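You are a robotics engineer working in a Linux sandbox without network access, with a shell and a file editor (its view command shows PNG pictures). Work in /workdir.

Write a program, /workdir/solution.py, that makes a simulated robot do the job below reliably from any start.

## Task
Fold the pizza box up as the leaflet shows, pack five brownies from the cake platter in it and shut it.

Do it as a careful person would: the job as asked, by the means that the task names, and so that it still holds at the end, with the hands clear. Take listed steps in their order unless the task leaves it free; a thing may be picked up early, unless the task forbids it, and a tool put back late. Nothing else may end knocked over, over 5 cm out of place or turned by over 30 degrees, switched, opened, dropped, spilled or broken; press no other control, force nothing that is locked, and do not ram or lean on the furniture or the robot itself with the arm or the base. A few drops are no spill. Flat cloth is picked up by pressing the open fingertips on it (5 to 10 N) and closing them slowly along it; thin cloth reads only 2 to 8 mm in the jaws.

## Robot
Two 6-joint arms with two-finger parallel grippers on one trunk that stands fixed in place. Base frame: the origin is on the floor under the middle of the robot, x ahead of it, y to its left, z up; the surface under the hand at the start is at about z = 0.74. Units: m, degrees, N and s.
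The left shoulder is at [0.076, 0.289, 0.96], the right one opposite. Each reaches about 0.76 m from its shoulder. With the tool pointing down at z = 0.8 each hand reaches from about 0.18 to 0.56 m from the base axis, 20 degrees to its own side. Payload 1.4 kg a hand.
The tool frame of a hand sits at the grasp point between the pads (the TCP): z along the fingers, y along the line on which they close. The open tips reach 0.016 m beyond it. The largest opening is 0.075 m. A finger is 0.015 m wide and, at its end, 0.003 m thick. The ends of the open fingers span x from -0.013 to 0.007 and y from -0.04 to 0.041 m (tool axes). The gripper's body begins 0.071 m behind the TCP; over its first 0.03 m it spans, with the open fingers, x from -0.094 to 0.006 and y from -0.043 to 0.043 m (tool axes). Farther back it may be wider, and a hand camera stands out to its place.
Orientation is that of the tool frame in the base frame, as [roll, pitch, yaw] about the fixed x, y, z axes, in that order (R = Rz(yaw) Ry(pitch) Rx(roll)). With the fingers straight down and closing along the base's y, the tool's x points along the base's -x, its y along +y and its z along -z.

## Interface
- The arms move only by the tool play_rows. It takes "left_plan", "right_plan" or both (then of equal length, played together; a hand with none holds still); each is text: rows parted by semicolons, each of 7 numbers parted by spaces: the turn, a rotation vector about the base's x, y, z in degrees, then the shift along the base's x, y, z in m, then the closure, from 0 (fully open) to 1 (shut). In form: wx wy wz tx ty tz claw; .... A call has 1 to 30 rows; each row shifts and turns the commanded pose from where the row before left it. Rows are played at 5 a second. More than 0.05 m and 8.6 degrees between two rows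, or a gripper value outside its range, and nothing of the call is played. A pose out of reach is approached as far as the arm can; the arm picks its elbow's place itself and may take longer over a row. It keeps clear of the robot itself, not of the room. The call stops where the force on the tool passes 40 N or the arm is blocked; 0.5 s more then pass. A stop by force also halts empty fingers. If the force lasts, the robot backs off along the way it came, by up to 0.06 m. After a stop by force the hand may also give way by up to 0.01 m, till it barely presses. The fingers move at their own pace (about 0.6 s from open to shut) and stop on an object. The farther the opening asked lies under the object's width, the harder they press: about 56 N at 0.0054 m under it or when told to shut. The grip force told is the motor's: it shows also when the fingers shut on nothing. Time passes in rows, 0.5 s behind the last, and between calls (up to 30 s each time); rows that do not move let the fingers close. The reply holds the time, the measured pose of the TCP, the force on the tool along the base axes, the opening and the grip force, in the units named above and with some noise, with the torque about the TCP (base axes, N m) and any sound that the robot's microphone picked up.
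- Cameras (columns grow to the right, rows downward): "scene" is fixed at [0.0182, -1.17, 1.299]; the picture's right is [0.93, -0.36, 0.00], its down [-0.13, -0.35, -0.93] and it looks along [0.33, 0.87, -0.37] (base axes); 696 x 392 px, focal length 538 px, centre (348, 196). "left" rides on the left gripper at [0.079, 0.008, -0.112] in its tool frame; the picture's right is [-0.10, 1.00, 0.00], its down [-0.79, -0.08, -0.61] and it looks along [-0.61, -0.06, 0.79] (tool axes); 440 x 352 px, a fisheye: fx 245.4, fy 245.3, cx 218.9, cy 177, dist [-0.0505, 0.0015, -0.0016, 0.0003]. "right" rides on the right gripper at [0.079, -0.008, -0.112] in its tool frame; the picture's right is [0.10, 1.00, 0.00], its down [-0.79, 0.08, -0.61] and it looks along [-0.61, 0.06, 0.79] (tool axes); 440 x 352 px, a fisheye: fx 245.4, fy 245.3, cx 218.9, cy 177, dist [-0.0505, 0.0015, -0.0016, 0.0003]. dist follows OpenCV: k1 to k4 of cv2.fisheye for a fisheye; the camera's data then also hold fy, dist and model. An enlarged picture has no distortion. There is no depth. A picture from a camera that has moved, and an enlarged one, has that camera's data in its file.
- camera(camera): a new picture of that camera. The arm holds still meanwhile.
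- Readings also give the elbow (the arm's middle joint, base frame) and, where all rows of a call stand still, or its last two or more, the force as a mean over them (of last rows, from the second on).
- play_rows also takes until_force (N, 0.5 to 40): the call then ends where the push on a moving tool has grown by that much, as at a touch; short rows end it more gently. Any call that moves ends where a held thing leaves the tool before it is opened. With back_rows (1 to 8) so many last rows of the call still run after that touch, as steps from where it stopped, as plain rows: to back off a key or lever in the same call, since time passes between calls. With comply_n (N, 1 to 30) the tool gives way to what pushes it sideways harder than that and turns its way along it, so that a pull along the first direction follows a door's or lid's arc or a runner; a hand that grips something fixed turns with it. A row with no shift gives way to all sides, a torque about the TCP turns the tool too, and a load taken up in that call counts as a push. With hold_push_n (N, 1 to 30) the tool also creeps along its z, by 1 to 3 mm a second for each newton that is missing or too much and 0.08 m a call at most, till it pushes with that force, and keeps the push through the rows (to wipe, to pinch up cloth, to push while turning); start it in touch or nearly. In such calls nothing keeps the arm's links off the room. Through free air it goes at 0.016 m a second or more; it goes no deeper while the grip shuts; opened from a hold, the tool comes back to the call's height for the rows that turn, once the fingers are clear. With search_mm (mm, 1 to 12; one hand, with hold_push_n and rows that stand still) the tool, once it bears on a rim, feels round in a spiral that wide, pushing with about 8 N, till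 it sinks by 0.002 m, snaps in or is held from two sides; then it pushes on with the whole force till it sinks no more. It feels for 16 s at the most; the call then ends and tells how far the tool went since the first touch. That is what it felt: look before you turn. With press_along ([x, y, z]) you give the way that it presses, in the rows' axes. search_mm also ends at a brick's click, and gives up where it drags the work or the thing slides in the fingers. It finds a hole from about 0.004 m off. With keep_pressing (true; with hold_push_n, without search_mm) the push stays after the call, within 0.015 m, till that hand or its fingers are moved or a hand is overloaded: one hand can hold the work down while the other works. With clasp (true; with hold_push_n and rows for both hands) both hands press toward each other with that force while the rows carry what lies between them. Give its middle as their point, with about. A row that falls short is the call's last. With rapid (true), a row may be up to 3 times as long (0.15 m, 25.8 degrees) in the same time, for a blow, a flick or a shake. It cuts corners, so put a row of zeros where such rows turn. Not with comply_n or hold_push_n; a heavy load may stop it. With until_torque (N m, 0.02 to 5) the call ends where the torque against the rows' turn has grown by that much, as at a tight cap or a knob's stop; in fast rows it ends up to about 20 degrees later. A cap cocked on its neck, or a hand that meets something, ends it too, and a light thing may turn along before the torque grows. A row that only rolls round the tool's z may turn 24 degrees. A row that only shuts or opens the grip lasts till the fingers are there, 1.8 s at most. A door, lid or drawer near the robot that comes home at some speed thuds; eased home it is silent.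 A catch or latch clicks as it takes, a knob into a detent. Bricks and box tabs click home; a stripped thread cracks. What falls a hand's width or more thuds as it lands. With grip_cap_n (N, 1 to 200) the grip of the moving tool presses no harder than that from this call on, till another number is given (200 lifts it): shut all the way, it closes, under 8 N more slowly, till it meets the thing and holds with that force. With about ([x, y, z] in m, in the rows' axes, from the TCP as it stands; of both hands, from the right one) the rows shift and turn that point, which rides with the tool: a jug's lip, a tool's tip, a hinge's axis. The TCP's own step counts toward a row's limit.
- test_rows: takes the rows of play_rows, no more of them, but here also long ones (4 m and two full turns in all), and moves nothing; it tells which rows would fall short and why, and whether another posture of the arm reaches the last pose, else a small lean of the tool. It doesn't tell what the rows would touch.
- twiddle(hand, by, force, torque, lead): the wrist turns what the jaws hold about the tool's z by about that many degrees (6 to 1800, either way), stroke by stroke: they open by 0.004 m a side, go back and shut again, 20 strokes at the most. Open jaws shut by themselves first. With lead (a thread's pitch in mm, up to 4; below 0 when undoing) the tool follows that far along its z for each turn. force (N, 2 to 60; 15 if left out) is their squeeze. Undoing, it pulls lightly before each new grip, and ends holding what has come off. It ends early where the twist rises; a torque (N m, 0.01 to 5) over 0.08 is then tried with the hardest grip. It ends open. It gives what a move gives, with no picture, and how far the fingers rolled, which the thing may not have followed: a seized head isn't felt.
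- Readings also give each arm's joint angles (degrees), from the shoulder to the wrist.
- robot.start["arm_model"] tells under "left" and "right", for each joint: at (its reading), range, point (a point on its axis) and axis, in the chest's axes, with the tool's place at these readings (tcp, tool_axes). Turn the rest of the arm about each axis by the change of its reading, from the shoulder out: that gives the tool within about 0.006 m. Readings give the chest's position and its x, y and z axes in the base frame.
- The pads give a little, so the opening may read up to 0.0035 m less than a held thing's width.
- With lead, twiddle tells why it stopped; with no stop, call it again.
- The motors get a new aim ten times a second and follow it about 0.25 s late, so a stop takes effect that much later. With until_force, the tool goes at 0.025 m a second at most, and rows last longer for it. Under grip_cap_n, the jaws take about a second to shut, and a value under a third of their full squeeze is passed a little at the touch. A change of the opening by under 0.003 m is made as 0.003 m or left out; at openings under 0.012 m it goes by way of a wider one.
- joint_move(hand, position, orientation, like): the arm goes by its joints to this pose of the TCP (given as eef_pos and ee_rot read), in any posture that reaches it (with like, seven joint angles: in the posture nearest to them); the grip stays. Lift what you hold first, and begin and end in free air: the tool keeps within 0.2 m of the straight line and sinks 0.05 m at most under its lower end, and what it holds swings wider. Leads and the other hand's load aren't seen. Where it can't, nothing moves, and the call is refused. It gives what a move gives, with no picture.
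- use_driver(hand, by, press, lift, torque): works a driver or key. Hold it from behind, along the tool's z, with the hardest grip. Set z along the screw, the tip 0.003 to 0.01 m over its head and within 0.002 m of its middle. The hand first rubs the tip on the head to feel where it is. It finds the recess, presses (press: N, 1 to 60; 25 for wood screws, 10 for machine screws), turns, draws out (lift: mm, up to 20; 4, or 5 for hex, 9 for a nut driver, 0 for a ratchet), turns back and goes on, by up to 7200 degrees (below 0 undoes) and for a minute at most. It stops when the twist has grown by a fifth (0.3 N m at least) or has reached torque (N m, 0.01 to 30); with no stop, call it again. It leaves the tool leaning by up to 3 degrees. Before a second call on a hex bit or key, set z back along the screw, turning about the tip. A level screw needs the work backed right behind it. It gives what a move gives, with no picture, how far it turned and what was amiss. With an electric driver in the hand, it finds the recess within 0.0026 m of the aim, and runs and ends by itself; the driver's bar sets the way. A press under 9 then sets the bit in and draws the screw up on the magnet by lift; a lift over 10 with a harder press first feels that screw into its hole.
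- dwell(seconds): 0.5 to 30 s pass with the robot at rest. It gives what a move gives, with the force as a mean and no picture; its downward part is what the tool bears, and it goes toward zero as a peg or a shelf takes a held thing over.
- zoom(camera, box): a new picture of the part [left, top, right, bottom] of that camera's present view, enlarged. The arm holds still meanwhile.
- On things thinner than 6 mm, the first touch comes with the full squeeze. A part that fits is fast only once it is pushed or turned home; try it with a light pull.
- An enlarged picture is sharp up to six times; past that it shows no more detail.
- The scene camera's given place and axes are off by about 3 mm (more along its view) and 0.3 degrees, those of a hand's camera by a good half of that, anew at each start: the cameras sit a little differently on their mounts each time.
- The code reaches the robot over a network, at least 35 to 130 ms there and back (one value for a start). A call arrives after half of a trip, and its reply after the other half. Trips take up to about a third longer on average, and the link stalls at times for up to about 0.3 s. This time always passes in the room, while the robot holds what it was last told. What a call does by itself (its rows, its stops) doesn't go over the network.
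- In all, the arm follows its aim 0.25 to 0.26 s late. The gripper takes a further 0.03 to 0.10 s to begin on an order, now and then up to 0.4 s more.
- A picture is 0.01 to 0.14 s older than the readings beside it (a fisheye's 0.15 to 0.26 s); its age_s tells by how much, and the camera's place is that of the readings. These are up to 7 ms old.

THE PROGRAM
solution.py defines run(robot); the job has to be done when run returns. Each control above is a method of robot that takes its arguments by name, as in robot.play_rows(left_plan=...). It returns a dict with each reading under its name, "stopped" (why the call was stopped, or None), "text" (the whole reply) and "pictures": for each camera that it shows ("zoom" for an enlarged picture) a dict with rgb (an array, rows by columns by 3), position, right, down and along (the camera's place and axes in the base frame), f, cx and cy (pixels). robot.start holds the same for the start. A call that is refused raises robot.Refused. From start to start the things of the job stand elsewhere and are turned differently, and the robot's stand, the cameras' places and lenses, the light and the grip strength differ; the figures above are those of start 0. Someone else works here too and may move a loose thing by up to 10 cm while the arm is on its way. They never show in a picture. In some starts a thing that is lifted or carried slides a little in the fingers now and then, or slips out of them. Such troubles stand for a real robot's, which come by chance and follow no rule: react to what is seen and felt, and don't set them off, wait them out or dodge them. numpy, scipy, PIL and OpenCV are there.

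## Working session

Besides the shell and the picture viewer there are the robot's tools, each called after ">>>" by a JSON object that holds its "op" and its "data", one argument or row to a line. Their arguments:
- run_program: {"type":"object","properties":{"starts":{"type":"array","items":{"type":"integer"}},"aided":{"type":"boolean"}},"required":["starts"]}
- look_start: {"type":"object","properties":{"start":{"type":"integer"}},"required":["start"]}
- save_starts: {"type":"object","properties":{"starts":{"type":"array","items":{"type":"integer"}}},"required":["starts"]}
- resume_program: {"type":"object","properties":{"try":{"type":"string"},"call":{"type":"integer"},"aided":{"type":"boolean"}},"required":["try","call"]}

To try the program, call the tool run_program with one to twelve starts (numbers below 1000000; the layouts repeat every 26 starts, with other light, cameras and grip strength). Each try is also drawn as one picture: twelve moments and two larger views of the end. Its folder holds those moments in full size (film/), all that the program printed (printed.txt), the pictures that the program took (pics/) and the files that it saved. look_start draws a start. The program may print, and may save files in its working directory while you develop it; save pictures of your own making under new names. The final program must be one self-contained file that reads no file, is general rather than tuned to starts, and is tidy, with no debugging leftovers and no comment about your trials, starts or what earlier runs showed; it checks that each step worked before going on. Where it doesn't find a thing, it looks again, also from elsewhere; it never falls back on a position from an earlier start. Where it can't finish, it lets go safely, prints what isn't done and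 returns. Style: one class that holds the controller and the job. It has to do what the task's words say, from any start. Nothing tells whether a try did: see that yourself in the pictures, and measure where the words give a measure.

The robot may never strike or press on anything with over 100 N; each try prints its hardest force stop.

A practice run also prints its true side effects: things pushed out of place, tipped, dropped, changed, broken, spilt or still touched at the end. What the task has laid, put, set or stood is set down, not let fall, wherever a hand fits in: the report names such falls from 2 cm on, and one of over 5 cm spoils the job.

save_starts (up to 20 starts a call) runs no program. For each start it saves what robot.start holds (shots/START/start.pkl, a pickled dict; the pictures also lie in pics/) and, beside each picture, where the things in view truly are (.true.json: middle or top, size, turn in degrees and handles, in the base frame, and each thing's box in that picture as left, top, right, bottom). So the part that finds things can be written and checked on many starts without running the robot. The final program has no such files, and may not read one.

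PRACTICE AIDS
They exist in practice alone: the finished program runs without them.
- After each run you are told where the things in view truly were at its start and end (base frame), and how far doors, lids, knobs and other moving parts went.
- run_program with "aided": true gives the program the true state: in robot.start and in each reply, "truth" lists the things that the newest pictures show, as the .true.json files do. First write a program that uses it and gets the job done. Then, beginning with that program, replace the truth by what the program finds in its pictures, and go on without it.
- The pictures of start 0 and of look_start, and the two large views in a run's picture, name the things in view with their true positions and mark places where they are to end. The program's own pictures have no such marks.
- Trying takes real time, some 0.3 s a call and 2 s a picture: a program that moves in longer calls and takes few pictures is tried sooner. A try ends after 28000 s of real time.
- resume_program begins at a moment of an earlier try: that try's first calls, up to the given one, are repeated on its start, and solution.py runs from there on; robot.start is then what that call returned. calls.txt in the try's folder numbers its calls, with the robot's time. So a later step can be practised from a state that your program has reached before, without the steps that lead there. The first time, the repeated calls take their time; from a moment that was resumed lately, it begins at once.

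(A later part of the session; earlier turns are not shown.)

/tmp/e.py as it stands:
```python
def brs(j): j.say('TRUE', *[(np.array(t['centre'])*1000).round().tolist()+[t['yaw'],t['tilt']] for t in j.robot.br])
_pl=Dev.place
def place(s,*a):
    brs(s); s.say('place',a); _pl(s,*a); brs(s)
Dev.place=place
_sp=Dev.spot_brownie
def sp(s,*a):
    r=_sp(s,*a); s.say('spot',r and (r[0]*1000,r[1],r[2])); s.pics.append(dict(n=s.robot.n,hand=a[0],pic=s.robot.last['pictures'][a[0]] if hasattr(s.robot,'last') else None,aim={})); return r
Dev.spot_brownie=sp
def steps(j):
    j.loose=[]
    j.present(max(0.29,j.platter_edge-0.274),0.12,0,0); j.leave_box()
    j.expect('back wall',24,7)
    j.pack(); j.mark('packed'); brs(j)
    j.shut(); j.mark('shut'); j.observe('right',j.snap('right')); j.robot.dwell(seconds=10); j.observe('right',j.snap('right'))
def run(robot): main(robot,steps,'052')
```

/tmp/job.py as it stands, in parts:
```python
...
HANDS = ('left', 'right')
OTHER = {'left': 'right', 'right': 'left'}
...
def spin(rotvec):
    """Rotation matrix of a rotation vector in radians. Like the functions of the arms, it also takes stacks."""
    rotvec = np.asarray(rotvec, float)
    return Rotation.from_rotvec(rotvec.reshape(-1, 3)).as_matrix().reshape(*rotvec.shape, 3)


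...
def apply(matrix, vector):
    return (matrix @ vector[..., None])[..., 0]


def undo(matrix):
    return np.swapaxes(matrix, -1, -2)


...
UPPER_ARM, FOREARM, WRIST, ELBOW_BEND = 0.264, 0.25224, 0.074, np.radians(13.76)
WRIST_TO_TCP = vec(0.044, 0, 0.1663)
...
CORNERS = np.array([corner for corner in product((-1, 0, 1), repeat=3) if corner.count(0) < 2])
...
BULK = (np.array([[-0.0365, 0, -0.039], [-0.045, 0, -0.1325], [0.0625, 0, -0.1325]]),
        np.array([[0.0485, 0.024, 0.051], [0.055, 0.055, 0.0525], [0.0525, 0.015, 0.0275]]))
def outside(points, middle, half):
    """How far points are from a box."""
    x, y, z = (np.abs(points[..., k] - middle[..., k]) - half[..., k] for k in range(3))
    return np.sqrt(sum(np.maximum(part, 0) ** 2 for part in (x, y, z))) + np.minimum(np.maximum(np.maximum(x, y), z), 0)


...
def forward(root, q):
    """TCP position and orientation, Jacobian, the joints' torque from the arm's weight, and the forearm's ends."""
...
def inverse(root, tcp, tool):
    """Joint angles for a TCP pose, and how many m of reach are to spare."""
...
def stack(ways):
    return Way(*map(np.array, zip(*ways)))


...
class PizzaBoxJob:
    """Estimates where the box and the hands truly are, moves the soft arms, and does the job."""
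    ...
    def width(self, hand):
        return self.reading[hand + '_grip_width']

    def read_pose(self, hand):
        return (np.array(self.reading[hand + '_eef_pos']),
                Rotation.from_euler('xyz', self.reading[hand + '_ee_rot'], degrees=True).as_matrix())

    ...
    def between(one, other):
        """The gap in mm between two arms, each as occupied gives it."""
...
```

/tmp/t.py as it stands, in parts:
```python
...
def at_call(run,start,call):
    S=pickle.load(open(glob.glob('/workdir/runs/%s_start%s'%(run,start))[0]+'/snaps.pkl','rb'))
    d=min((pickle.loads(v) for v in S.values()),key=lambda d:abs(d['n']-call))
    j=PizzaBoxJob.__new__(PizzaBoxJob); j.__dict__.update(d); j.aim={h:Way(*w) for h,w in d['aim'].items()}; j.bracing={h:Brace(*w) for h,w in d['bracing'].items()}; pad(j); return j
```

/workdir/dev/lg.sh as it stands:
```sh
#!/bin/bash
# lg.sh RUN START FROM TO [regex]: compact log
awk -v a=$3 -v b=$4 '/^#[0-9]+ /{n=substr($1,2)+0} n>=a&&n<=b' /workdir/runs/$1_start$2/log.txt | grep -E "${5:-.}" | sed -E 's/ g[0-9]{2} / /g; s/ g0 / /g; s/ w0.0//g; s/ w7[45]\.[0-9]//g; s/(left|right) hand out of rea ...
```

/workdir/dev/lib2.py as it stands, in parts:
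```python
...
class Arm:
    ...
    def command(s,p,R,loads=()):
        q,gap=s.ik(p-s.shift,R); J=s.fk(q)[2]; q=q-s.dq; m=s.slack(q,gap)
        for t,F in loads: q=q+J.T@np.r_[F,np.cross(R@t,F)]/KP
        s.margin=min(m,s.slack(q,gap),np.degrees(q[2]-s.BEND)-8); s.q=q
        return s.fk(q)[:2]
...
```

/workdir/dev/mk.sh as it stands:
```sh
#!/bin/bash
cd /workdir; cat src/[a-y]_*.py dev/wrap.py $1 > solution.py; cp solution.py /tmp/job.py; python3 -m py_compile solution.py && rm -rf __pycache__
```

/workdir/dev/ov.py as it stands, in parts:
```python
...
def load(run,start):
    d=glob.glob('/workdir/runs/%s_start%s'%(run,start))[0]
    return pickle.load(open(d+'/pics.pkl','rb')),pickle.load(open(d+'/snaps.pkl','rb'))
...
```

```bash
cd /workdir; for s in 13 6; do echo == $s; W=135 dev/lg.sh 036 $s 15 110 'PLAN|SLIDE|pinch .*g|pinch .*S=|stroke|felt|MARK|GIVE|crease SEE' | head -48; done
```

```text
== 13
PLAN m-23 place- r far side -0.075 [-90. 0. 0.] 168 [-60. -50.] [90. 0. 0.]
PLAN m10 place[425. 150. 6.] l far side 0.075 [-90. 0. 0.] 168 [-60. -85.] [0. 0. 0.]
SLIDE to 425,150,6
PLAN m4 place- l far side 0.075 [90. 0. 0.] 168 [-60. -85.] [-45. 0. 0.]
#37 stroke B419,108,14.0 nBE=1 fS=82 |l 65,96,-6 F6,3,13 |r -62,-84,6 F-4,2,24 
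felt 195.48728017334773
PLAN m-8 place- l far side 0.075 [90. 0. 0.] 168 [-60. -85.] [-45. 0. 0.]
PLAN m11 place[425. 150. 6.] l far side 0.075 [-90. 0. 0.] 168 [-60. -85.] [-45. 0. 0.]
SLIDE to 425,150,6
PLAN m12 place- l far side 0.075 [-90. 0. 0.] 168 [-60. -85.] [-45. 0. 0.]
#71 stroke B327,83,31.0 fS=32 |l -9,85,-3 F3,-1,20 
felt 183.09702221875543
PLAN m-89 place- l far side 0 [90. 0. 0.] 168 [-20. 0.] [0. 0. 0.]
PLAN m11 place[425. 150. 6.] l far side 0.075 [-90. 0. 0.] 168 [-60. -85.] [-45. 0. 0.]
SLIDE to 425,150,6
PLAN m-4 place- l far side 0.04 [90. 0. 0.] 168 [-60. -85.] [-90. 0. 0.]
PLAN m11 place[425. 150. 6.] l far side 0.075 [-90. 0. 0.] 168 [-60. -85.] [-45. 0. 0.]
SLIDE to 425,150,6
PLAN m11 place- l far side 0.075 [-90. 0. 0.] 168 [-60. -85.] [-45. 0. 0.]
== 6
PLAN m1 place- l far side 0.075 [-90. 0. 0.] 168 [-20. -85.] [-45. 0. 0.]
PLAN m16 place[288. 50. 0.] r far side -0.075 [90. 0. 0.] 168 [-20. 85.] [ 45. -18. 0.]
SLIDE to 288,50,0
PLAN m19 place- r far side -0.075 [90. 0. 0.] 168 [20. 85.] [ 45. -18. 0.]
#36 stroke B288,25,1.0 fBE=-36 fFE=-31 fS=149 nFE=1 |r 52,-77,20 F4,-0,27 |l 18,87,2 F-3,2,26 
felt 158.46376920357946
MARK far side #39 fBE=-15 fS=79 fFE=-12
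PLAN m-46 place- l near side 0 [-90. 0. 0.] 168 [20. 0.] [0. 0. 0.]
PLAN m-0 place[348. 100. -6.] r near side -0.04 [90. 0. 0.] 168 [20. 85.] [ 0. -18. 0.]
SLIDE to 348,100,-6
PLAN m-15 place- r near side -0.04 [90. 0. 0.] 168 [60. 85.] [90. 0. 0.]
PLAN m-0 place[348. 100. -6.] r near side -0.04 [90. 0. 0.] 168 [-20. 85.] [ 0. -30. 0.]
SLIDE to 348,100,-6
PLAN m-1 place- r near side -0.04 [90. 0. 0.] 168 [20. 85.] [ 0. -18. 0.]
PLAN m-1 place- r near side -0.04 [90. 0. 0.] 168 [20. 85.] [ 0. -18. 0.]
#68 stroke |r -155,-43,14 F-1,-1,1 |l 19,86,-1 F1,1,22 OOR robot 0.015
felt 10.501204348832236
PLAN m-16 place- l near side 0.04 [-90. 0. 0.] 168 [ 60. -85.] [0. 0. 0.]
PLAN m-0 place[348. 100. -6.] r near side -0.04 [90. 0. 0.] 168 [20. 85.] [ 0. -18. 0.]
SLIDE to 348,100,-6
PLAN m-3 place- r near side -0.04 [90. 0. 0.] 168 [-20. 85.] [ 0. -18. 0.]
PLAN m-3 place- r near side -0.04 [90. 0. 0.] 168 [-20. 85.] [ 0. -18. 0.]
felt 48.01633061872433
PLAN m-0 place- r near side -0.04 [90. 0. 0.] 168 [-20. 85.] [ 0. -30. 0.]
PLAN m-5 place[360. 100. -6.] r near side -0.04 [90. 0. 0.] 168 [-20. 85.] [ 0. -18. 0.]
SLIDE to 360,100,-6
```

```bash
cd /workdir; W=150 dev/lg.sh 036 13 26 40; echo; W=150 dev/lg.sh 036 13 60 74; echo == 20;  W=150 dev/lg.sh 036 20 15 90 'PLAN|SLIDE|pinch .*g|pinch .*S=|stroke|felt|MARK|GIVE|OOR|reach' | head -30
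```

```text
#26 brace |r -60,-79,30 F-1,0,0 
#27 brace |r -61,-85,23 F-0,-0,0 
#28 brace |r -59,-85,6 F-0,0,24 
#29 arrange SEE l ok 0.90 111 est 431,106,4.2 
#30 pinch |l 152,75,12 F-1,0,0 
#31 pinch |l 154,77,-9 F2,-1,19 
#32 pinch |l 148,77,-9 w66.8 F1,-1,18 
#33 pinch fS=5 |l 123,76,28 w51.4 F3,-1,8 
#34 pinch |l 154,75,86 F-3,1,-0 
#35 crease SEE l ok 0.94 118 est 431,105,4.2 fS~4(5)±3
#36 sweep |l 154,75,14 F0,0,0 
#37 stroke B419,108,14.0 nBE=1 fS=82 |l 65,96,-6 F6,3,13 |r -62,-84,6 F-4,2,24 
#38 sweep B417,109,15.0 fS=43 |l 115,77,40 F-2,0,-0 |r -63,-84,5 F0,1,24 
#39 sweep |l 114,76,106 F-1,-0,-1 
felt 195.48728017334773
#40 crease SEE l ok 0.76 102 anew est 398,120,14.6 fS~4(43)±4
PLAN m-8 place- l far side 0.075 [90. 0. 0.] 168 [-60. -85.] [-45. 0. 0.]
PLAN m11 place[425. 150. 6.] l far side 0.075 [-90. 0. 0.] 168 [-60. -85.] [-45. 0. 0.]
SLIDE to 425,150,6

#60 pinch |l 155,75,14 F-1,0,-0 
#61 pinch |l 151,76,9 F0,0,-1 
#62 pinch |l 153,74,-6 F-1,-1,18 
#63 pinch B438,137,9.0 fS=38 |l 143,75,-6 w59.6 g6 F1,-1,20 
#64 pinch B436,136,9.0 fS=79 |l 122,73,26 w48.0 F3,-1,10 
#65 pinch B435,135,10.0 fS=43 |l 153,74,87 F-1,0,0 
#66 crease SEE l FAIL 0.35 51 anew est 423,141,10.3 fS~10(43)±4
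#67 crease |l -122,20,210 F1,-1,0 
#68 crease SEE l ok 0.80 246 est 423,139,10.3 fS~22(43)±2
#69 sweep |l 152,77,16 F-0,-0,1 
#70 sweep |l 154,74,12 F-3,0,-0 
#71 stroke B327,83,31.0 fS=32 |l -9,85,-3 F3,-1,20 
#72 sweep |l 113,76,40 F-4,2,1 
#73 sweep |l 115,77,106 F1,0,-1 
felt 183.09702221875543
#74 crease SEE l FAIL 0.56 86 anew est 423,139,10.3 fS~5(32)±4
== 20
#15 survey |r -65,-179,217 F-1,-1,-1 OOR 4 0.017
#17 survey |r -72,-170,212 F1,-1,2 OOR 4 0.018
PLAN m8 place- l far side 0.075 [-90. 0. 0.] 168 [-60. -85.] [0. 0. 0.]
PLAN m8 place- l far side 0.075 [-90. 0. 0.] 168 [-60. -85.] [0. 0. 0.]
#31 pinch fS=6 |l 128,73,27 w50.3 F3,-0,11 OOR other 0.002
#32 pinch |l 145,75,47 F0,-2,4 OOR other 0.031
#33 pinch |l 143,77,46 F1,1,2 OOR other 0.014
#34 pinch |l 126,84,38 F-1,0,-0 OOR other 0.004
#36 sweep |l 128,84,38 F-1,1,-0 OOR other 0.006
#37 sweep |l 128,84,38 F-1,1,0 OOR other 0.011
#38 sweep |l 140,80,32 F-1,2,0 OOR other 0.006
#39 sweep |l 128,78,27 F-2,1,0 |r -59,-87,8 F-1,-1,27 OOR other 0.012
felt 33.75621430508194
PLAN m8 place- l far side 0.075 [-90. 0. 0.] 168 [-60. -85.] [0. 0. 0.]
PLAN m8 place- l far side 0.075 [-90. 0. 0.] 168 [-60. -85.] [0. 0. 0.]
#44 pinch |l 154,73,60 F0,-0,0 OOR other 0.024
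#45 pinch |l 154,73,60 F0,-0,1 OOR other 0.023
#46 pinch |l 154,73,60 F1,1,1 OOR other 0.024
#47 pinch |l 154,73,60 F1,-0,1 OOR other 0.008
#51 stroke B357,63,10.0 nBE=1 fS=62 fBE=1 |l 88,100,42 F11,4,12 |r -64,-84,7 F-5,1,24 OOR other 0.006
felt 101.60005090993792
#55 let_go B355,61,11.0 |r -82,-104,28 F0,-0,-1 OOR other 0.017
#56 let_go |r -81,-104,28 F1,0,-0 OOR other 0.027
#57 let_go |r -82,-104,28 F-0,-0,-0 OOR other 0.027
#58 park |r -81,-103,28 F1,1,-1 OOR other 0.044
PLAN m15 place- l far side 0.04 [-90. 0. 0.] 168 [-60. -85.] [ 0. 18. 0.]
PLAN m17 place[341. 50. 0.] l far side 0.075 [-90. 0. 0.] 168 [-60. -85.] [-45. 0. 0.]
SLIDE to 341,50,0
PLAN m16 place- l far side 0.075 [-90. 0. 0.] 168 [-60. -85.] [-45. 0. 0.]
#79 stroke B299,34,10.0 |l -11,92,3 F2,-1,24 
```

```bash
cd /workdir; cat /tmp/t.py | head -30; cat dev/ko.py | head -50; grep -n "OOR\|reach" runs/036_start20/log.txt | sed -n 3,5p | cut -c1-420
```

```text
import sys,pickle,glob; sys.path.insert(0,'/tmp'); sys.path.insert(0,'/workdir/dev')
from job import *
def at_call(run,start,call):
    S=pickle.load(open(glob.glob('/workdir/runs/%s_start%s'%(run,start))[0]+'/snaps.pkl','rb'))
    d=min((pickle.loads(v) for v in S.values()),key=lambda d:abs(d['n']-call))
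    j=PizzaBoxJob.__new__(PizzaBoxJob); j.__dict__.update(d); j.aim={h:Way(*w) for h,w in d['aim'].items()}; j.bracing={h:Brace(*w) for h,w in d['bracing'].items()}; pad(j); return j
import pickle,re,sys,numpy as np
sys.path.insert(0,'/tmp'); import job as J
from scipy.optimize import least_squares
D=pickle.load(open('/workdir/runs/032_start1/ko.pkl','rb'))
root={'left':np.array([0.06,0.3,0.9598]),'right':np.array([0.06,-0.3,0.9598])}
def links(h,p,R):
    q=J.inverse(root[h],p,R)[0]; sw=J.spin(q[0]*J.Z); o=sw[:,0]; sh=root[h]+0.02*o
    el=sh+J.UPPER_ARM*(np.sin(q[1])*o+np.cos(q[1])*J.Z); s=q[1]+q[2]-J.ELBOW_BEND
    wr=el+J.FOREARM*(np.sin(s)*o+np.cos(s)*J.Z); ce=p-R@J.WRIST_TO_TCP
    return np.array([el,wr,ce])
S={'arm':[],'trunk':[]}
for d in D:
    m=re.match(r"left hand would fall short: row 2 \(row 2: the arm would meet the (other arm|robot's body); short by ([\d.]+) m and ([\d.]+)",d['text'])
    if not m or float(m[3])>1: continue
    L=np.linalg.norm(d['a']-d['b']); s=float(m[2])
    if s>L-0.02: continue
    p=d['b']+s*(d['a']-d['b'])/L
    S['arm' if m[1]=='other arm' else 'trunk'].append(dict(p=p,R=d['tool'],w=d['w'],op=d['other'][0],oR=d['other'][1],ow=d['ow'],s=s,L=links('left',p,d['tool']),oL=links('right',*d['other'])))
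if __name__=='__main__':
    print({k:len(v) for k,v in S.items()}); print(np.unique([round(x['s'],3) for x in S['trunk']])[:40])
    T=S['trunk']; res=[]
    for x in T:
        hull=x['p']+J.HULL@x['R'].T
        res.append(np.maximum(hull[:,0]-J.TRUNK_FRONT,np.maximum(J.TRUNK_LOW-hull[:,2],hull[:,2]-J.TRUNK_HIGH)).min()*1e3)
    res=np.array(res); print(np.percentile(res,[0,5,25,50,75,95,100]))
4:#4 t4 survey:722  |l -48,23,238 w75.0 g0 F-2,0,-1  left hand out of reach, approached as far as the arm can: row 1 (row 1: joint 4 at its end (1 is at the shoulder); short by 0.017 m and 3.0 degrees)
13:#13 t15 survey:722  |r -56,-195,218 w75.0 g0 F-1,-1,-0  right hand out of reach, approached as far as the arm can: row 6 (row 6: joint 4 at its end (1 is at the shoulder); short by 0.022 m and 2.0 degrees)
14:#14 t16 survey:722  |r -60,-186,217 w75.0 g0 F1,-0,0  right hand out of reach, approached as far as the arm can: row 1 (row 1: joint 4 at its end (1 is at the shoulder); short by 0.021 m and 1.0 degrees)
```

```bash
cd /workdir; echo 'def run(robot): pass' > /tmp/e.py; dev/mk.sh /tmp/e.py; cat > /tmp/q.py <<'E'
exec(open('/tmp/t.py').read())
import re
for run,st in (('036',20),('036',1),('036',6),('036',4),('036',13),('035',1),('035',20),('035',4),('035',6),('035',13)):
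    for l in open('/workdir/runs/%s_start%d/log.txt'%(run,st)):
        if 'other arm' in l and l[0]=='#':
            n=int(l.split()[0][1:])
            try: j=at_call(run,st,n)
            except Exception as e: print(e); continue
            occ={}
            for kind in ('read','cmd'):
                for h in HANDS:
                    tcp,tool=j.read_pose(h) if kind=='read' else j.command[h]
                    q=inverse(j.root[h],tcp,tool)[0]; tcp,tool,*_,fore=forward(j.root[h],q)
                    halves=BULK[1]+j.width(h)*np.outer(X,Y/2); corners=(BULK[0][:,None]+halves[:,None,:]*CORNERS).reshape(-1,3); s=np.linspace(.4,1,4)
                    occ[kind,h]=(tcp,tool,halves,tcp+corners@tool.T,np.c_[1-s,s]@fore)
            h=l.split('|')[1][0]; h='left' if h=='l' else 'right'; o=OTHER[h]
            print(run,st,n,h[0],'rr %.0f cr %.0f cc %.0f rc %.0f'%tuple(j.between(occ[a,h],occ[b,o]) for a,b in(('read','read'),('cmd','read'),('cmd','cmd'),('read','cmd'))),re.findall(r'short by ([\d.]+)',l))
E
python3 /tmp/q.py | head -50
```

```text
036 20 31 l rr 6 cr 19 cc 26 rc 13 ['0.002']
036 20 32 l rr 8 cr 9 cc 15 rc 14 ['0.031']
036 20 33 l rr 8 cr 9 cc 15 rc 14 ['0.014']
036 20 34 l rr 8 cr 9 cc 15 rc 14 ['0.004']
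036 20 36 l rr 9 cr 11 cc 21 rc 19 ['0.006']
036 20 37 l rr 9 cr 9 cc 19 rc 19 ['0.011']
036 20 38 l rr 7 cr 8 cc 16 rc 16 ['0.006']
036 20 39 l rr 7 cr 5 cc 7 rc 12 ['0.012']
036 20 44 l rr 11 cr 12 cc 21 rc 24 ['0.024']
036 20 45 l rr 11 cr 12 cc 22 rc 24 ['0.023']
036 20 46 l rr 11 cr 12 cc 22 rc 24 ['0.024']
036 20 47 l rr 11 cr 12 cc 22 rc 24 ['0.008']
036 20 51 l rr 21 cr 17 cc 19 rc 28 ['0.017', '0.006']
036 20 55 r rr 20 cr 19 cc 22 rc 24 ['0.017']
036 20 56 r rr 20 cr 18 cc 21 rc 24 ['0.027']
036 20 57 r rr 20 cr 18 cc 21 rc 24 ['0.027']
036 20 58 r rr 20 cr 22 cc 26 rc 24 ['0.044']
036 20 96 r rr 3 cr 2 cc 7 rc 10 ['0.007']
036 20 97 r rr 6 cr 4 cc 11 rc 12 ['0.02']
036 20 98 r rr 6 cr 6 cc 13 rc 13 ['0.016']
036 20 99 r rr 6 cr 6 cc 13 rc 13 ['0.016']
036 20 101 r rr 6 cr 7 cc 13 rc 13 ['0.002']
036 20 102 r rr 6 cr 5 cc 13 rc 13 ['0.005']
036 20 103 r rr 6 cr 5 cc 13 rc 13 ['0.003']
036 20 104 r rr 7 cr 5 cc 7 rc 10 ['0.016']
036 20 105 r rr 7 cr 6 cc 11 rc 11 ['0.043']
036 20 106 r rr 7 cr 7 cc 11 rc 11 ['0.026']
036 20 107 r rr 7 cr 7 cc 11 rc 11 ['0.025']
036 20 109 l rr 5 cr 4 cc 6 rc 7 ['0.009']
036 20 110 l rr 5 cr 3 cc 5 rc 7 ['0.025']
036 20 111 l rr 4 cr 2 cc 5 rc 7 ['0.025']
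036 20 112 l rr 5 cr 6 cc 9 rc 8 ['0.015', '0.025']
036 1 112 l rr 43 cr 35 cc 39 rc 47 ['0.005']
036 1 113 l rr 44 cr 46 cc 50 rc 48 ['0.007']
036 6 63 r rr 2 cr 3 cc 18 rc 18 ['0.022']
036 6 89 r rr -0 cr -1 cc 15 rc 15 ['0.001']
036 6 90 r rr -1 cr -1 cc 15 rc 15 ['0.012']
036 6 91 r rr -1 cr -1 cc 15 rc 15 ['0.012']
036 6 93 r rr -1 cr 1 cc 16 rc 15 ['0.005']
036 6 94 r rr -1 cr -1 cc 15 rc 15 ['0.008']
036 6 95 r rr -1 cr -1 cc 15 rc 15 ['0.005']
036 6 96 r rr -1 cr 10 cc 30 rc 18 ['0.015']
036 6 97 r rr -1 cr -1 cc 18 rc 18 ['0.012']
036 6 98 r rr -1 cr -1 cc 18 rc 18 ['0.015']
036 6 99 r rr -1 cr -1 cc 18 rc 18 ['0.016']
036 6 101 l rr -4 cr -5 cc -6 rc -5 ['0.016']
036 6 102 l rr -4 cr -4 cc -5 rc -5 ['0.027']
036 6 103 l rr -4 cr -4 cc -5 rc -5 ['0.026']
036 6 104 l rr -8 cr -4 cc -5 rc -5 ['0.038', '0.01']
036 6 128 r rr -6 cr -4 cc 10 rc 10 ['0.007']
```

```bash
cd /workdir; cat > /tmp/q.py <<'E'
exec(open('/tmp/t.py').read())
import re
sys.path.insert(0,'/workdir/dev'); import ko
D=[(x['p'],x['R'],x['w'],x['op'],x['oR'],x['ow'],'ko') for x in ko.S['arm']]
last=None
for run,st in (('036',20),('036',1),('036',6),('036',4),('036',13),('035',1),('035',20),('035',4),('035',6),('035',13),('052',1),('051',1),('050',1),('053',1),('049',1)):
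    for l in open('/workdir/runs/%s_start%d/log.txt'%(run,st)):
        if 'other arm' in l and l[0]=='#':
            n=int(l.split()[0][1:]); j=at_call(run,st,n)
            P=[(*j.read_pose(h),j.width(h)) for h in HANDS]
            key=np.r_[P[0][0],P[1][0]]
            if last is None or np.abs(key-last).max()>0.01: D.append((*P[0],*P[1],'%s_%d#%d'%(run,st,n)))
            last=key
pickle.dump(D,open('/workdir/dev/arm_arm.pkl','wb'))
root=ko.root
def occ(h,p,R,w):
    q=inverse(root[h],p,R)[0]; tcp,tool,*_,fore=forward(root[h],q)
    halves=BULK[1]+w*np.outer(X,Y/2); corners=(BULK[0][:,None]+halves[:,None,:]*CORNERS).reshape(-1,3); s=np.linspace(.4,1,4)
    return (tcp,tool,halves,tcp+corners@tool.T,np.c_[1-s,s]@fore), fore, tcp-tool@WRIST_TO_TCP
G=[]
for d in D:
    a,fa,ca=occ('left',*d[:3]); b,fb,cb=occ('right',*d[3:6]); g=PizzaBoxJob.between(a,b); G.append(g)
    if g>15 or (d[6]!='ko' and g>4): print(d[6],'%.0f'%g,'ww %.0f cc %.0f wc %.0f cw %.0f'%tuple(1e3*np.linalg.norm(u-v) for u,v in((fa[1],fb[1]),(ca,cb),(fa[1],cb),(ca,fb[1]))),'R in L',((d[3]-d[0])@d[1]*1e3).round(),'cR in L',((cb-d[0])@d[1]*1e3).round(),'cL in R',((ca-d[3])@d[4]*1e3).round())
print(len(D),np.percentile(G,[0,5,25,50,75,95,100]))
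E
python3 /tmp/q.py | tail -40
```

```text
ko 32 ww 172 cc 172 wc 210 cw 158 R in L [  64. -201.   43.] cR in L [  -5. -157. -109.] cL in R [-197.  -35. -236.]
ko 39 ww 186 cc 186 wc 228 cw 168 R in L [ -98. -205.   80.] cR in L [ -82. -164.  -86.] cL in R [-210.  -21. -247.]
ko 22 ww 163 cc 160 wc 195 cw 156 R in L [  13. -195.   39.] cR in L [ -42. -152. -118.] cL in R [-195.  -26. -212.]
ko 17 ww 166 cc 159 wc 177 cw 180 R in L [-222.  -86.   -8.] cR in L [-198.  -38. -171.] cL in R [-192.   56. -155.]
ko 22 ww 228 cc 225 wc 241 cw 235 R in L [-108.  -76.  136.] cR in L [-148. -136.  -20.] cL in R [-258.  -68. -172.]
ko 25 ww 161 cc 161 wc 172 cw 181 R in L [-211.  106.   -4.] cR in L [-175.   93. -172.] cL in R [-196.   51. -156.]
ko 20 ww 148 cc 148 wc 176 cw 153 R in L [-223.   55.   25.] cR in L [-178.   56. -141.] cL in R [-175.   62. -192.]
ko 24 ww 205 cc 208 wc 234 cw 203 R in L [-148. -130.  108.] cR in L [-169. -130.  -63.] cL in R [-198. -129. -217.]
ko 39 ww 226 cc 218 wc 245 cw 220 R in L [-146. -110.  120.] cR in L [-116. -163.  -41.] cL in R [-242.  -84. -195.]
ko 18 ww 154 cc 154 wc 194 cw 143 R in L [ -96. -186.   52.] cR in L [ -49. -142. -107.] cL in R [-182.  -35. -226.]
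ko 28 ww 151 cc 151 wc 187 cw 146 R in L [-230.  -29.   46.] cR in L [-185.  -27. -120.] cL in R [-186.  -19. -213.]
ko 15 ww 159 cc 158 wc 198 cw 149 R in L [-131. -178.   51.] cR in L [-115. -131. -114.] cL in R [-192.  -12. -223.]
ko 21 ww 181 cc 156 wc 200 cw 165 R in L [  52. -188.   -7.] cR in L [  -6. -151. -164.] cL in R [-142.  119. -190.]
ko 23 ww 185 cc 159 wc 182 cw 191 R in L [-178. -116.  -25.] cR in L [-178.  -82. -193.] cL in R [-125.  133. -135.]
ko 29 ww 162 cc 166 wc 202 cw 153 R in L [  89. -139.   45.] cR in L [  32. -139. -117.] cL in R [ -58.  149. -237.]
ko 25 ww 152 cc 149 wc 175 cw 157 R in L [-190.  -71.   18.] cR in L [-190.   -3. -140.] cL in R [ -14.  142. -200.]
ko 19 ww 234 cc 237 wc 239 cw 249 R in L [193. 128. -43.] cR in L [ 193.   10. -168.] cL in R [  23.  226. -190.]
ko 38 ww 207 cc 207 wc 235 cw 203 R in L [ -98. -112.  110.] cR in L [-170. -113.  -47.] cL in R [ -24.  196. -230.]
ko 17 ww 173 cc 170 wc 212 cw 157 R in L [-162.  -98.   78.] cR in L [-162.  -99.  -94.] cL in R [ -40.  152. -242.]
ko 44 ww 168 cc 172 wc 202 cw 161 R in L [  84. -157.   37.] cR in L [ -14. -157. -104.] cL in R [ -38.  156. -238.]
ko 15 ww 246 cc 243 wc 275 cw 235 R in L [187.  15.  80.] cR in L [187.  16. -92.] cL in R [ -29.  229. -247.]
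ko 45 ww 192 cc 193 wc 212 cw 198 R in L [  71. -110.   65.] cR in L [ -21. -165.  -69.] cL in R [ -10.  185. -211.]
ko 15 ww 215 cc 204 wc 226 cw 215 R in L [ 42. -69.  86.] cR in L [ -41. -157.  -36.] cL in R [  60.  170. -208.]
036_20#31 6 ww 129 cc 121 wc 149 cw 139 R in L [-168. -147.  -59.] cR in L [-162.  -25. -180.] cL in R [ -70.  118. -172.]
036_20#32 8 ww 138 cc 122 wc 155 cw 139 R in L [-165. -156.  -71.] cR in L [-164.  -20. -175.] cL in R [ -61.  121. -173.]
036_20#36 9 ww 131 cc 123 wc 155 cw 136 R in L [-179. -141.  -51.] cR in L [-165.  -21. -173.] cL in R [ -62.  121. -181.]
036_20#38 7 ww 130 cc 135 wc 163 cw 138 R in L [-173. -161.  -22.] cR in L [-162.  -66. -165.] cL in R [-103.  117. -198.]
036_20#39 7 ww 128 cc 133 wc 162 cw 136 R in L [-173. -150.  -14.] cR in L [-163.  -60. -161.] cL in R [ -97.  118. -197.]
036_20#44 11 ww 172 cc 179 wc 217 cw 159 R in L [-169. -176.   60.] cR in L [-165. -114. -101.] cL in R [-147.  121. -247.]
036_20#51 21 ww 142 cc 150 wc 184 cw 141 R in L [-188. -115.   32.] cR in L [-177.  -60. -130.] cL in R [ -91.  133. -218.]
036_20#55 20 ww 176 cc 187 wc 234 cw 149 R in L [-200. -155.   86.] cR in L [-177.  -92.  -72.] cL in R [-123.  118. -288.]
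036_20#109 5 ww 125 cc 143 wc 172 cw 131 R in L [  80. -178.   10.] cR in L [  36. -116. -145.] cL in R [-157.  -69. -221.]
036_20#112 5 ww 128 cc 141 wc 173 cw 130 R in L [  55. -180.   22.] cR in L [  29. -117. -136.] cL in R [-156.  -66. -220.]
036_1#112 43 ww 152 cc 157 wc 162 cw 179 R in L [ -13. -205.  -85.] cR in L [ -54. -139. -238.] cL in R [ -36.  156. -154.]
036_6#268 29 ww 138 cc 142 wc 152 cw 165 R in L [  18. -197.  -96.] cR in L [ -38. -121. -241.] cL in R [ -54.  142. -156.]
035_1#85 19 ww 191 cc 185 wc 227 cw 174 R in L [-166. -120.   91.] cR in L [-175.  -98.  -79.] cL in R [-155.  133. -232.]
035_6#86 6 ww 147 cc 147 wc 176 cw 152 R in L [-146.  -43.   35.] cR in L [-185.  -22. -132.] cL in R [  36.  120. -192.]
035_6#119 16 ww 201 cc 200 wc 187 cw 237 R in L [ 91. 126. -25.] cR in L [ 101.  135. -197.] cL in R [-167. -137.  -87.]
049_1#260 62 ww 279 cc 273 wc 217 cw 341 R in L [   7. -161. -222.] cR in L [  66. -129. -380.] cL in R [-30. 169.  47.]
615 [-49.3 -35.2 -23.7 -12.1  -0.1  18.8  61.5]
```

```bash
cd /workdir; cat > dev/ko2.py <<'E'
exec(open('/tmp/t.py').read())
from scipy.optimize import least_squares
D=[d for d in pickle.load(open('/workdir/dev/arm_arm.pkl','rb')) if not d[6].startswith('049')]
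root={'left':np.array([0.06,0.3,0.9598]),'right':np.array([0.06,-0.3,0.9598])}
def frames(h,P,R):
    q=inverse(root[h],P,R)[0]; tcp,tool,*_,fore=forward(root[h],q); sw=spin(q[:,:1]*Z)
    link=sw@spin((q[:,1:4].sum(1))[:,None]*Y); fa=sw@spin((q[:,1:3].sum(1)-ELBOW_BEND)[:,None]*Y); mid=link@spin(q[:,4:5]*X)
    return [(tcp,tool),(fore[:,1],link),(fore[:,1],fa),(tcp-tool@WRIST_TO_TCP,mid)]
FL=frames('left',np.array([d[0] for d in D]),np.array([d[1] for d in D])); FR=frames('right',np.array([d[3] for d in D]),np.array([d[4] for d in D]))
wL,wR=np.array([d[2] for d in D]),np.array([d[5] for d in D]); W=np.array([1 if d[6]=='ko' else 1.5 for d in D])
# frame, mode (0 single on plane y=0, 1 mirrored pair, 2 pair that moves with the jaws, 3 single free y), x,y,z,r
S=[(0,2,-.003,.005,0,.025),(0,2,-.015,.005,-.035,.035),(0,2,-.065,.005,-.06,.035),(0,1,-.02,.015,-.095,.04),(0,1,-.07,.015,-.095,.04),(0,0,-.044,0,-.14,.055),
   (0,0,.04,0,-.135,.025),(0,0,.09,0,-.125,.035),(3,0,0,0,0,.06),(1,0,-.04,0,.074,.05),(1,0,.04,0,.074,.05),(1,1,0,.01,0,.055),(2,0,0,0,-.06,.045),(2,0,0,0,-.12,.045),(2,0,0,0,-.18,.045)]
p0=np.array([s[2:] for s in S])
def balls(F,w,p):
    C,r=[],[]
    for (f,m,*_),(x,y,z,rad) in zip(S,p):
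        for k in ((0,) if m==0 else (1,-1)):
            v=np.stack([x+0*w,k*(y+(w/2 if m==2 else 0*w)),z+0*w],-1); C.append(F[f][0]+apply(F[f][1],v)); r.append(rad)
    return np.stack(C,1),np.array(r)
def gap(p,soft=0):
    p=p.reshape(-1,4); (a,r),(b,_)=balls(FL,wL,p),balls(FR,wR,p)
    g=(np.linalg.norm(a[:,:,None]-b[:,None],axis=-1)-r[:,None]-r).reshape(len(a),-1); m=g.min(1)
    return m-soft*np.log(np.exp(-(g-m[:,None])/soft).sum(1)) if soft else m
p=p0.ravel()
for soft in (0.004,0.001):
    p=least_squares(lambda p:np.r_[W*gap(p,soft),0.15*(p-p0.ravel())],p,loss='soft_l1',f_scale=0.005,max_nfev=25).x
g=gap(p)*1e3; print(np.percentile(g,[0,1,5,25,50,75,95,99,100]).round()); print([(d[6],round(x)) for d,x in zip(D,g) if d[6]!='ko'])
for s,v in zip(S,p.reshape(-1,4)): print(s[:2],(v*1e3).round())
E
time python3 dev/ko2.py
```

```text
[-19. -14.  -8.  -3.   0.   3.   8.  14.  26.]
[('036_20#31', -10), ('036_20#32', -4), ('036_20#36', -6), ('036_20#38', -6), ('036_20#39', -7), ('036_20#44', -8), ('036_20#51', 2), ('036_20#55', 2), ('036_20#96', 5), ('036_20#109', 2), ('036_20#112', 4), ('036_1#112', 18), ('036_6#63', 0), ('036_6#89', -1), ('036_6#101', 0), ('036_6#104', -5), ('036_6#128', 4), ('036_6#133', 9), ('036_6#153', 0), ('036_6#168', 6), ('036_6#268', 0), ('035_1#85', 1), ('035_6#86', -9), ('035_6#117', 11), ('035_6#119', 26)]
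(0, 2) [-21.  23.  14.   8.]
(0, 2) [  1. -38. -50.   3.]
(0, 2) [-57.  -9. -51.   7.]
(0, 1) [ -5.  66. -97.   4.]
(0, 1) [-98.  59. -75.  11.]
(0, 0) [ -93.   -0. -124.   10.]
(0, 0) [  27.    0. -134.    6.]
(0, 0) [  83.    0. -135.   14.]
(3, 0) [-22.   0.   9.  26.]
(1, 0) [-76.  -0.  67.  31.]
(1, 0) [ 4. -0. 59. 30.]
(1, 1) [-18. -10.  14.  31.]
(2, 0) [ -3.  -0. -14.  45.]
(2, 0) [  -8.   -0. -122.   25.]
(2, 0) [  -0.   -0. -181.   43.]
real	0m54.898s
user	0m58.880s
sys	0m0.188s
```

```bash
cd /workdir; python3 - <<'E'
s=open('dev/ko2.py').read()
a=s.index('S=[');b=s.index('p0=')
s=s[:a]+'''S=[(0,2,-.005,.0,-.005,.022),(0,2,-.015,.0,-.035,.03),(0,2,-.065,.0,-.055,.028),(0,1,-.015,.035,-.095,.028),(0,1,-.08,.035,-.085,.03),(0,0,-.044,0,-.125,.05),
   (0,0,.035,0,-.135,.022),(0,0,.08,0,-.13,.024),(3,0,0,0,0,.045),(1,0,-.066,0,.07,.04),(1,0,.0,0,.06,.04),(1,1,-.01,.005,0.005,.04),(2,0,0,0,-.06,.04),(2,0,0,0,-.12,.04),(2,0,0,0,-.18,.04)]
'''+s[b:]
s=s.replace("for soft in (0.004,0.001):","lo=np.full(p0.shape,-1.); lo[:,3]=np.minimum(0.03,p0[:,3]-0.004); lo[:,3]=np.maximum(lo[:,3],.018)\nfor soft in (0.002,0.0007):").replace("max_nfev=25","max_nfev=25,bounds=(lo.ravel(),1)").replace("0.15*(p-","0.25*(p-")
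open('dev/ko2.py','w').write(s)
E
time python3 dev/ko2.py
```

```text
[-31. -20. -13.  -5.  -1.   3.  16.  34.  47.]
[('036_20#31', -15), ('036_20#32', -12), ('036_20#36', -12), ('036_20#38', 4), ('036_20#39', 4), ('036_20#44', 9), ('036_20#51', 12), ('036_20#55', 14), ('036_20#96', 13), ('036_20#109', 5), ('036_20#112', 2), ('036_1#112', 12), ('036_6#63', 4), ('036_6#89', 16), ('036_6#101', -8), ('036_6#104', 12), ('036_6#128', 11), ('036_6#133', 23), ('036_6#153', 0), ('036_6#168', 0), ('036_6#268', -8), ('035_1#85', 10), ('035_6#86', -12), ('035_6#117', 3), ('035_6#119', 35)]
(0, 2) [ 75. -44.  29.  18.]
(0, 2) [ -97. -317.  195.   27.]
(0, 2) [-30. -19. -85.  28.]
(0, 1) [-42.   0. -57.  24.]
(0, 1) [ -72.   11. -103.   26.]
(0, 0) [ -46.   -0. -200.   30.]
(0, 0) [ -6.   0. -62.  18.]
(0, 0) [  80.    0. -152.   20.]
(3, 0) [-74.   0. -13.  30.]
(1, 0) [-75.   0.  75.  30.]
(1, 0) [-3.  0. 38. 36.]
(1, 1) [-13. -16.   4.  30.]
(2, 0) [-29.  -0. -60.  52.]
(2, 0) [   2.    0. -116.   40.]
(2, 0) [  -0.   -0. -180.   40.]
real	0m53.019s
user	0m57.131s
sys	0m0.212s
```

```bash
cd /workdir; python3 - <<'E'
s=open('dev/ko2.py').read()
s=s[:s.index('# frame, mode')]+'''
# boxes: cx,cz,hx,hy,hz ; balls: frame, x,y,z,r
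B0=np.array([[-0.0365,-0.039,0.0485,0.02,0.051],[-0.045,-0.1,0.055,0.055,0.025],[0.0625,-0.1325,0.04,0.01,0.02]])
SF=[1,1,1,2,2,2]; S0=np.array([[-.076,0,.067,.035],[0,0,.065,.035],[-.01,0,0.005,.04],[0,0,-.05,.04],[0,0,-.11,.04],[0,0,-.17,.04]])
p0=np.r_[B0.ravel(),S0.ravel()]
def occ(F,w,p):
    B,S=p[:15].reshape(3,5),p[15:].reshape(-1,4); mid=np.c_[B[:,0],0*B[:,0],B[:,1]]; half=B[:,2:]+w[:,None,None]*np.outer(X,Y/2)
    c=(mid[:,None]+half[:,:,None]*CORNERS).reshape(len(w),-1,3); tcp,tool=F[0]
    return tcp,tool,mid,half,tcp[:,None]+c@undo(tool),np.stack([F[f][0]+apply(F[f][1],s[:3]*[1,0,1]) for f,s in zip(SF,S)],1),S[:,3]
def gap(p,soft=0):
    a,b=occ(FL,wL,p),occ(FR,wR,p); r=a[6]
    g=[(np.linalg.norm(a[5][:,:,None]-b[5][:,None],axis=-1)-r[:,None]-r).reshape(len(wL),-1)]
    for u,v in((a,b),(b,a)):
        for pts,rad in((v[4],0),(v[5],r)):
            loc=(pts-u[0][:,None])@u[1]
            g+=[(outside(loc,u[2][k],u[3][:,k,None])-rad).min(1,keepdims=True) for k in range(3)]
    g=np.concatenate(g,1); m=g.min(1)
    return m-soft*np.log(np.exp(-(g-m[:,None])/soft).sum(1)) if soft else m
p=p0; print(np.percentile(gap(p)*1e3,[0,1,5,25,50,75,95,99,100]).round())
for soft in (0.002,0.0005):
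    p=least_squares(lambda p:np.r_[W*gap(p,soft),0.6*(p-p0)],p,loss='soft_l1',f_scale=0.008,max_nfev=20).x
g=gap(p)*1e3; print(np.percentile(g,[0,1,5,25,50,75,95,99,100]).round()); print([(d[6],round(x)) for d,x in zip(D,g) if d[6]!='ko'])
print((p[:15].reshape(3,5)*1e3).round(),(p[15:].reshape(-1,4)*1e3).round())
'''
open('dev/ko3.py','w').write(s)
E
time python3 dev/ko3.py
```

```text
[-45. -37. -30. -21. -15.  -8.   2.  10.  19.]
[-14.  -9.  -6.  -3.  -1.   3.   8.  14.  21.]
[('036_20#31', -10), ('036_20#32', -4), ('036_20#36', -5), ('036_20#38', 1), ('036_20#39', 3), ('036_20#44', -8), ('036_20#51', 0), ('036_20#55', -3), ('036_20#96', 3), ('036_20#109', 17), ('036_20#112', 14), ('036_1#112', 19), ('036_6#63', 3), ('036_6#89', 1), ('036_6#101', 5), ('036_6#104', 5), ('036_6#128', 4), ('036_6#133', -3), ('036_6#153', 2), ('036_6#168', 6), ('036_6#268', 1), ('035_1#85', -2), ('035_6#86', -7), ('035_6#117', 4), ('035_6#119', 0)]
[[ -46.  -22.   67.   38.  -28.]
 [ -48.  -89.   58.   70.    4.]
 [  67. -130.   34.    4.   23.]] [[ -73.   -0.   58.   31.]
 [  -3.   -0.   70.   28.]
 [  -7.    0.    5.   45.]
 [  -6.   -0.  -49.   31.]
 [ -10.   -0. -110.   18.]
 [  -2.   -0. -173.   36.]]
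real	0m15.749s
user	0m18.747s
sys	0m0.106s
```

```bash
cd /workdir; cat >> dev/ko3.py <<'E'
for B,r in (([[-.035,-.03,.042,.012,.045],[-.048,-.092,.058,.07,.012],[.067,-.13,.034,.005,.023]],.036),([[-.035,-.03,.042,.012,.045],[-.048,-.092,.058,.07,.012],[.067,-.13,.034,.005,.023]],.04),([[-.035,-.035,.04,.008,.04],[-.048,-.091,.057,.068,.008],[.067,-.13,.034,.005,.02]],.039)):
    S=np.array([[-.068,0,.066,r],[0,0,.066,r],[-.005,0,0.0,r],[0,0,-.05,r],[0,0,-.11,r],[0,0,-.17,r]])
    g=gap(np.r_[np.ravel(B),S.ravel()])*1e3; print(np.percentile(g,[0,1,5,25,50,75,95,99,100]).round(),[round(x) for d,x in zip(D,g) if d[6]!='ko'])
E
sed -i 's/^for soft in (0.002,0.0005):/for soft in ():/; s/^    p=least_squares/    p=least_squares/' dev/ko3.py; python3 dev/ko3.py | tail -3
```

```text
[-36. -30. -23. -12. -10.  -5.   2.  12.  19.] [-16, -12, -12, -8, -7, -18, 6, -4, -10, -6, -9, 15, -8, -10, -19, -9, -11, -9, -10, -5, -4, -8, -11, 9, 19]
[-36. -31. -25. -16. -12.  -9.  -2.   7.  19.] [-24, -20, -20, -8, -7, -22, 2, -8, -10, -10, -13, 7, -12, -10, -23, -9, -11, -9, -14, -9, -12, -12, -19, 8, 19]
[-34. -27. -21. -14.  -9.  -5.   2.   9.  26.] [-22, -18, -18, -5, -5, -20, 7, -5, -5, -4, -7, 9, -6, -7, -17, -2, -4, -7, -8, -3, -10, -10, -17, 10, 26]
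```

```bash
cd /workdir; ls runs/040_start1 runs/047_start1 dev/old dev/old/*/ /tmp/*.py | head -70; W=150 dev/lg.sh 040 1 172 200; W=150 dev/lg.sh 046 1 193 215;  W=150 dev/lg.sh 047 1 214 230
```

```text
/tmp/dry.py
/tmp/e.py
/tmp/fit.py
/tmp/fit2.py
/tmp/fit3.py
/tmp/fit4.py
/tmp/fit5.py
/tmp/fit6.py
/tmp/head.py
/tmp/job.py
/tmp/job_old.py
/tmp/p.py
/tmp/q.py
/tmp/t.py
/tmp/t2.py
/tmp/t3.py
/tmp/u.py
/tmp/v1.py
/tmp/v2.py

dev/old:
g_lid_050.py
src5

dev/old/src5/:
a_head.py
b_see.py
c_move.py
d_job.py
e_two.py

runs/040_start1:
calls.txt
film
film.png
log.txt
pics
pics.pkl
printed.txt
snaps.pkl
solution.py

runs/047_start1:
calls.txt
film
film.png
log.txt
pics
pics.pkl
printed.txt
snaps.pkl
solution.py
#173 arrange B372,-1,0.0 WT=14 nBE=71 fBE=79 nS=78 nFE=76 fS=78 |l -10,222,62 F0,0,1 
#174 brace |r -30,-81,27 F1,-0,1 
#175 brace fFE=66 |r -31,-86,3 F-2,1,20 
#176 arrange SEE l ok 0.68 96 est 359,-3,-0.5 WT~14(14)±1 fS~79(78)±1 fFE~66(66)±1 fBE~79(79)±1 nS~78(78)±1 nFE~76(76)±1 nBE~71(71)±1
#177 roll_fron |l -7,218,10 F-1,0,1 
#178 roll_fron |l -8,220,9 F0,-0,-1 
#179 roll_fron IW=5 WT=23 FW=7 |l -12,197,31 F-0,3,-1 
#180 roll_fron IW=10 WT=33 FW=28 |l -13,169,75 F-3,4,0 
#181 roll_fron IW=13 WT=57 FW=40 fFE=69 |l -13,125,86 F-2,3,2 
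#182 roll_fron IW=12 WT=92 fFE=79 |l -12,116,67 w29.7 F1,2,2 
#183 roll_fron WT=93 FW=43 nFE=82 fFE=85 |l -13,116,47 w54.8 F-1,2,2 
#184 roll_fron IW=10 FW=57 nFE=102 fFE=106 |l -14,102,48 w49.4 g3 F-2,3,2 
#185 roll_fron FW=70 nFE=120 fFE=125 nS=84 |l -14,93,48 w47.3 g5 F-2,3,7 
#186 roll_fron WT=91 IW=8 FW=83 nFE=134 fFE=142 nS=91 |l -13,87,49 w36.7 g6 F-2,3,12 
#187 roll_fron B372,-2,0.0 IW=6 FW=85 nFE=130 |l -13,91,52 w24.0 g7 F-3,4,15 
#188 roll_fron IW=4 FW=88 nFE=129 fFE=140 |l -11,91,53 w16.5 g9 F-1,2,18 
#189 roll_fron WT=86 IW=1 FW=91 nFE=112 fFE=122 nS=88 |l -10,91,54 F-1,2,19 
#190 roll_fron WT=53 FW=49 nFE=77 nS=78 fFE=80 |l -7,107,101 w27.0 F-1,1,0 
MARK rolled #190 WT=53 FW=49 fFE=80 nFE=77 nBE=71 fBE=79 fS=78 nS=78
#191 steps SEE l ok 0.83 81 est 358,-3,-0.6 FW~49(49)±1 WT~53(53)±1 fS~78(78)±1 fFE~80(80)±1 fBE~79(79)±1 nS~79(78)±1 nFE~77(77)±2 nBE~71(71)±1
#192 let_go |r -32,-87,101 F-0,1,-1 
#193 steps SEE r ok 0.94 253 est 360,-4,-0.7 FW~47(49)±1 WT~52(53)±2 fS~78(78)±1 fFE~80(79)±2 fBE~78(79)±2 nS~78(78)±0 nFE~77(77)±2 nBE~71(71)±2
MARK end #193 WT=53 FW=49 fFE=79 nFE=77 nBE=71 fBE=79 fS=78 nS=78
#194 arrange B372,-2,0.0 IW=1 WT=53 nBE=71 FW=49 nFE=77 fFE=79 fBE=79 nS=78 |l -16,144,99 F-0,1,0 
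#195 brace |r -28,-50,24 F-1,0,1 
#196 brace |r -32,-50,4 F-0,-1,19 
#197 arrange SEE l ok 0.89 98 est 359,-4,-0.6 FW~49(49)±1 WT~54(53)±1 IW~2(1)±1 fS~78(78)±1 fFE~79(79)±2 fBE~79(79)±2 nS~78(78)±1 nFE~77(77)±1 nBE~71(
#198 steps IW=2 FW=42 |l -17,133,42 F-0,0,2 
#199 go WT=51 FW=81 nFE=88 nS=75 fFE=88 |l -19,88,72 F1,2,0 
rise inner [ 68. 104.] []
#200 go WT=49 FW=82 nFE=90 fFE=89 |l -21,93,64 w53.2 g1 F-1,2,0 
over inner [79. 86.] []
#201 go WT=58 nFE=95 fFE=94 |l -20,89,59 w53.2 F-2,2,0 
over inner [71. 79.] []
#202 go WT=72 IW=8 FW=88 nFE=110 nS=81 fFE=109 |l -19,85,50 w56.7 g1 F-2,-1,5 
over inner [60. 63.] []
#203 go WT=89 IW=10 FW=86 nS=91 fFE=110 |l -19,86,41 w51.6 g3 F-2,-2,7 
press inner [62. 50.] []
#204 go IW=12 |l -18,85,40 w51.6 g2 F0,-1,15 
press inner [61. 49.] []
#205 go IW=14 |l -17,85,40 w51.6 g4 F1,-0,21 
press inner [61. 49.] []
#206 go WT=87 IW=16 nFE=109 fFE=109 |l -19,86,38 w51.8 g4 F0,0,22 
press inner [62. 47.] []
#207 go WT=86 IW=18 |l -20,86,37 w51.8 g4 F-0,0,23 
press inner [61. 46.] []
#208 go IW=20 nFE=108 fFE=108 |l -20,86,37 w51.8 g4 F-0,0,24 
press inner [62. 46.] []
#209 go WT=84 IW=22 |l -19,86,37 w51.8 g4 F0,1,23 
press inner [62. 45.] []
#210 go WT=82 IW=24 nFE=106 fFE=106 |l -19,86,36 w51.6 g4 F1,1,23 
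press inner [62. 45.] []
#211 go IW=26 nFE=105 fFE=105 |l -19,83,41 w43.5 F-1,1,9 
down inner [62. 46.] []
#212 go IW=65 FW=88 nFE=89 nS=89 fFE=89 |l -20,88,24 w27.8 F-1,-1,3 
down inner [75. 25.] []
#213 go IW=77 FW=89 WT=86 |l -19,93,22 w18.1 F-2,2,4 
down inner [84. 22.] []
#214 go IW=104 FW=90 WT=70 fFE=91 |l -19,96,22 w11.9 F-1,3,6 
home inner [90. 22.] []
#215 steps IW=51 WT=53 nS=79 FW=51 nFE=78 fFE=80 |l -16,99,97 w26.7 F0,-0,-0 
MARK rolled #215 IW=51 WT=53 FW=51 fFE=80 nFE=78 nBE=71 fBE=78 fS=78 nS=79
#215 go B372,-2,0.0 IW=111 FW=90 WT=69 nFE=90 nBE=71 nS=88 fFE=90 fBE=78 |l -18,98,22 w8.4 F2,-0,7 
A []
#216 go IW=114 WT=66 |l -17,97,23 w9.7 F3,-6,6 
B []
#217 go IW=107 WT=73 |l -19,98,22 w8.4 F-3,1,4 
B2 []
#218 go IW=109 WT=70 |l -17,95,3 w16.7 F-1,0,5 
C []
#219 go IW=110 |l -15,98,4 w8.4 F1,-0,2 
C2 []
#220 go IW=109 |l -17,97,3 w12.7 F-0,0,-1 
D []
#221 go WT=71 |l -15,98,3 w8.9 F1,-0,1 
D2 []
#222 go |l -15,97,3 w8.9 F-0,-2,13 
E []
#223 go B372,-2,0.0 tilt1 BW=1 |l -16,98,8 w8.9 F1,-2,-8 
F []
#224 steps B373,-2,0.0 BW=0 IW=107 |l -17,99,98 w27.0 F0,0,0 
MARK rolled #224 IW=107 WT=72 FW=90 fFE=90 nFE=90 nBE=71 fBE=78 fS=78 nS=88
#225 steps SEE l ok 0.89 183 est 358,-3,-0.5 FW~90(90)±1 WT~72(72)±1 IW~108(107)±1 fS~78(78)±1 fFE~90(90)±1 fBE~78(78)±2 nS~90(88)±1 nFE~90(90)±1 nBE~
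#226 let_go |r -30,-50,100 F0,-0,-1 
#227 steps fS=88 SEE r ok 0.76 302 est 359,-1,-0.6 FW~88(90)±1 WT~72(72)±2 IW~108(107)±2 fS~81(88)±1 fFE~88(90)±2 fBE~80(78)±1 nS~88(88)±1 nFE~89(90)±
MARK end #227 IW=107 WT=72 FW=90 fFE=90 nFE=90 nBE=71 fBE=78 fS=88 nS=88
```

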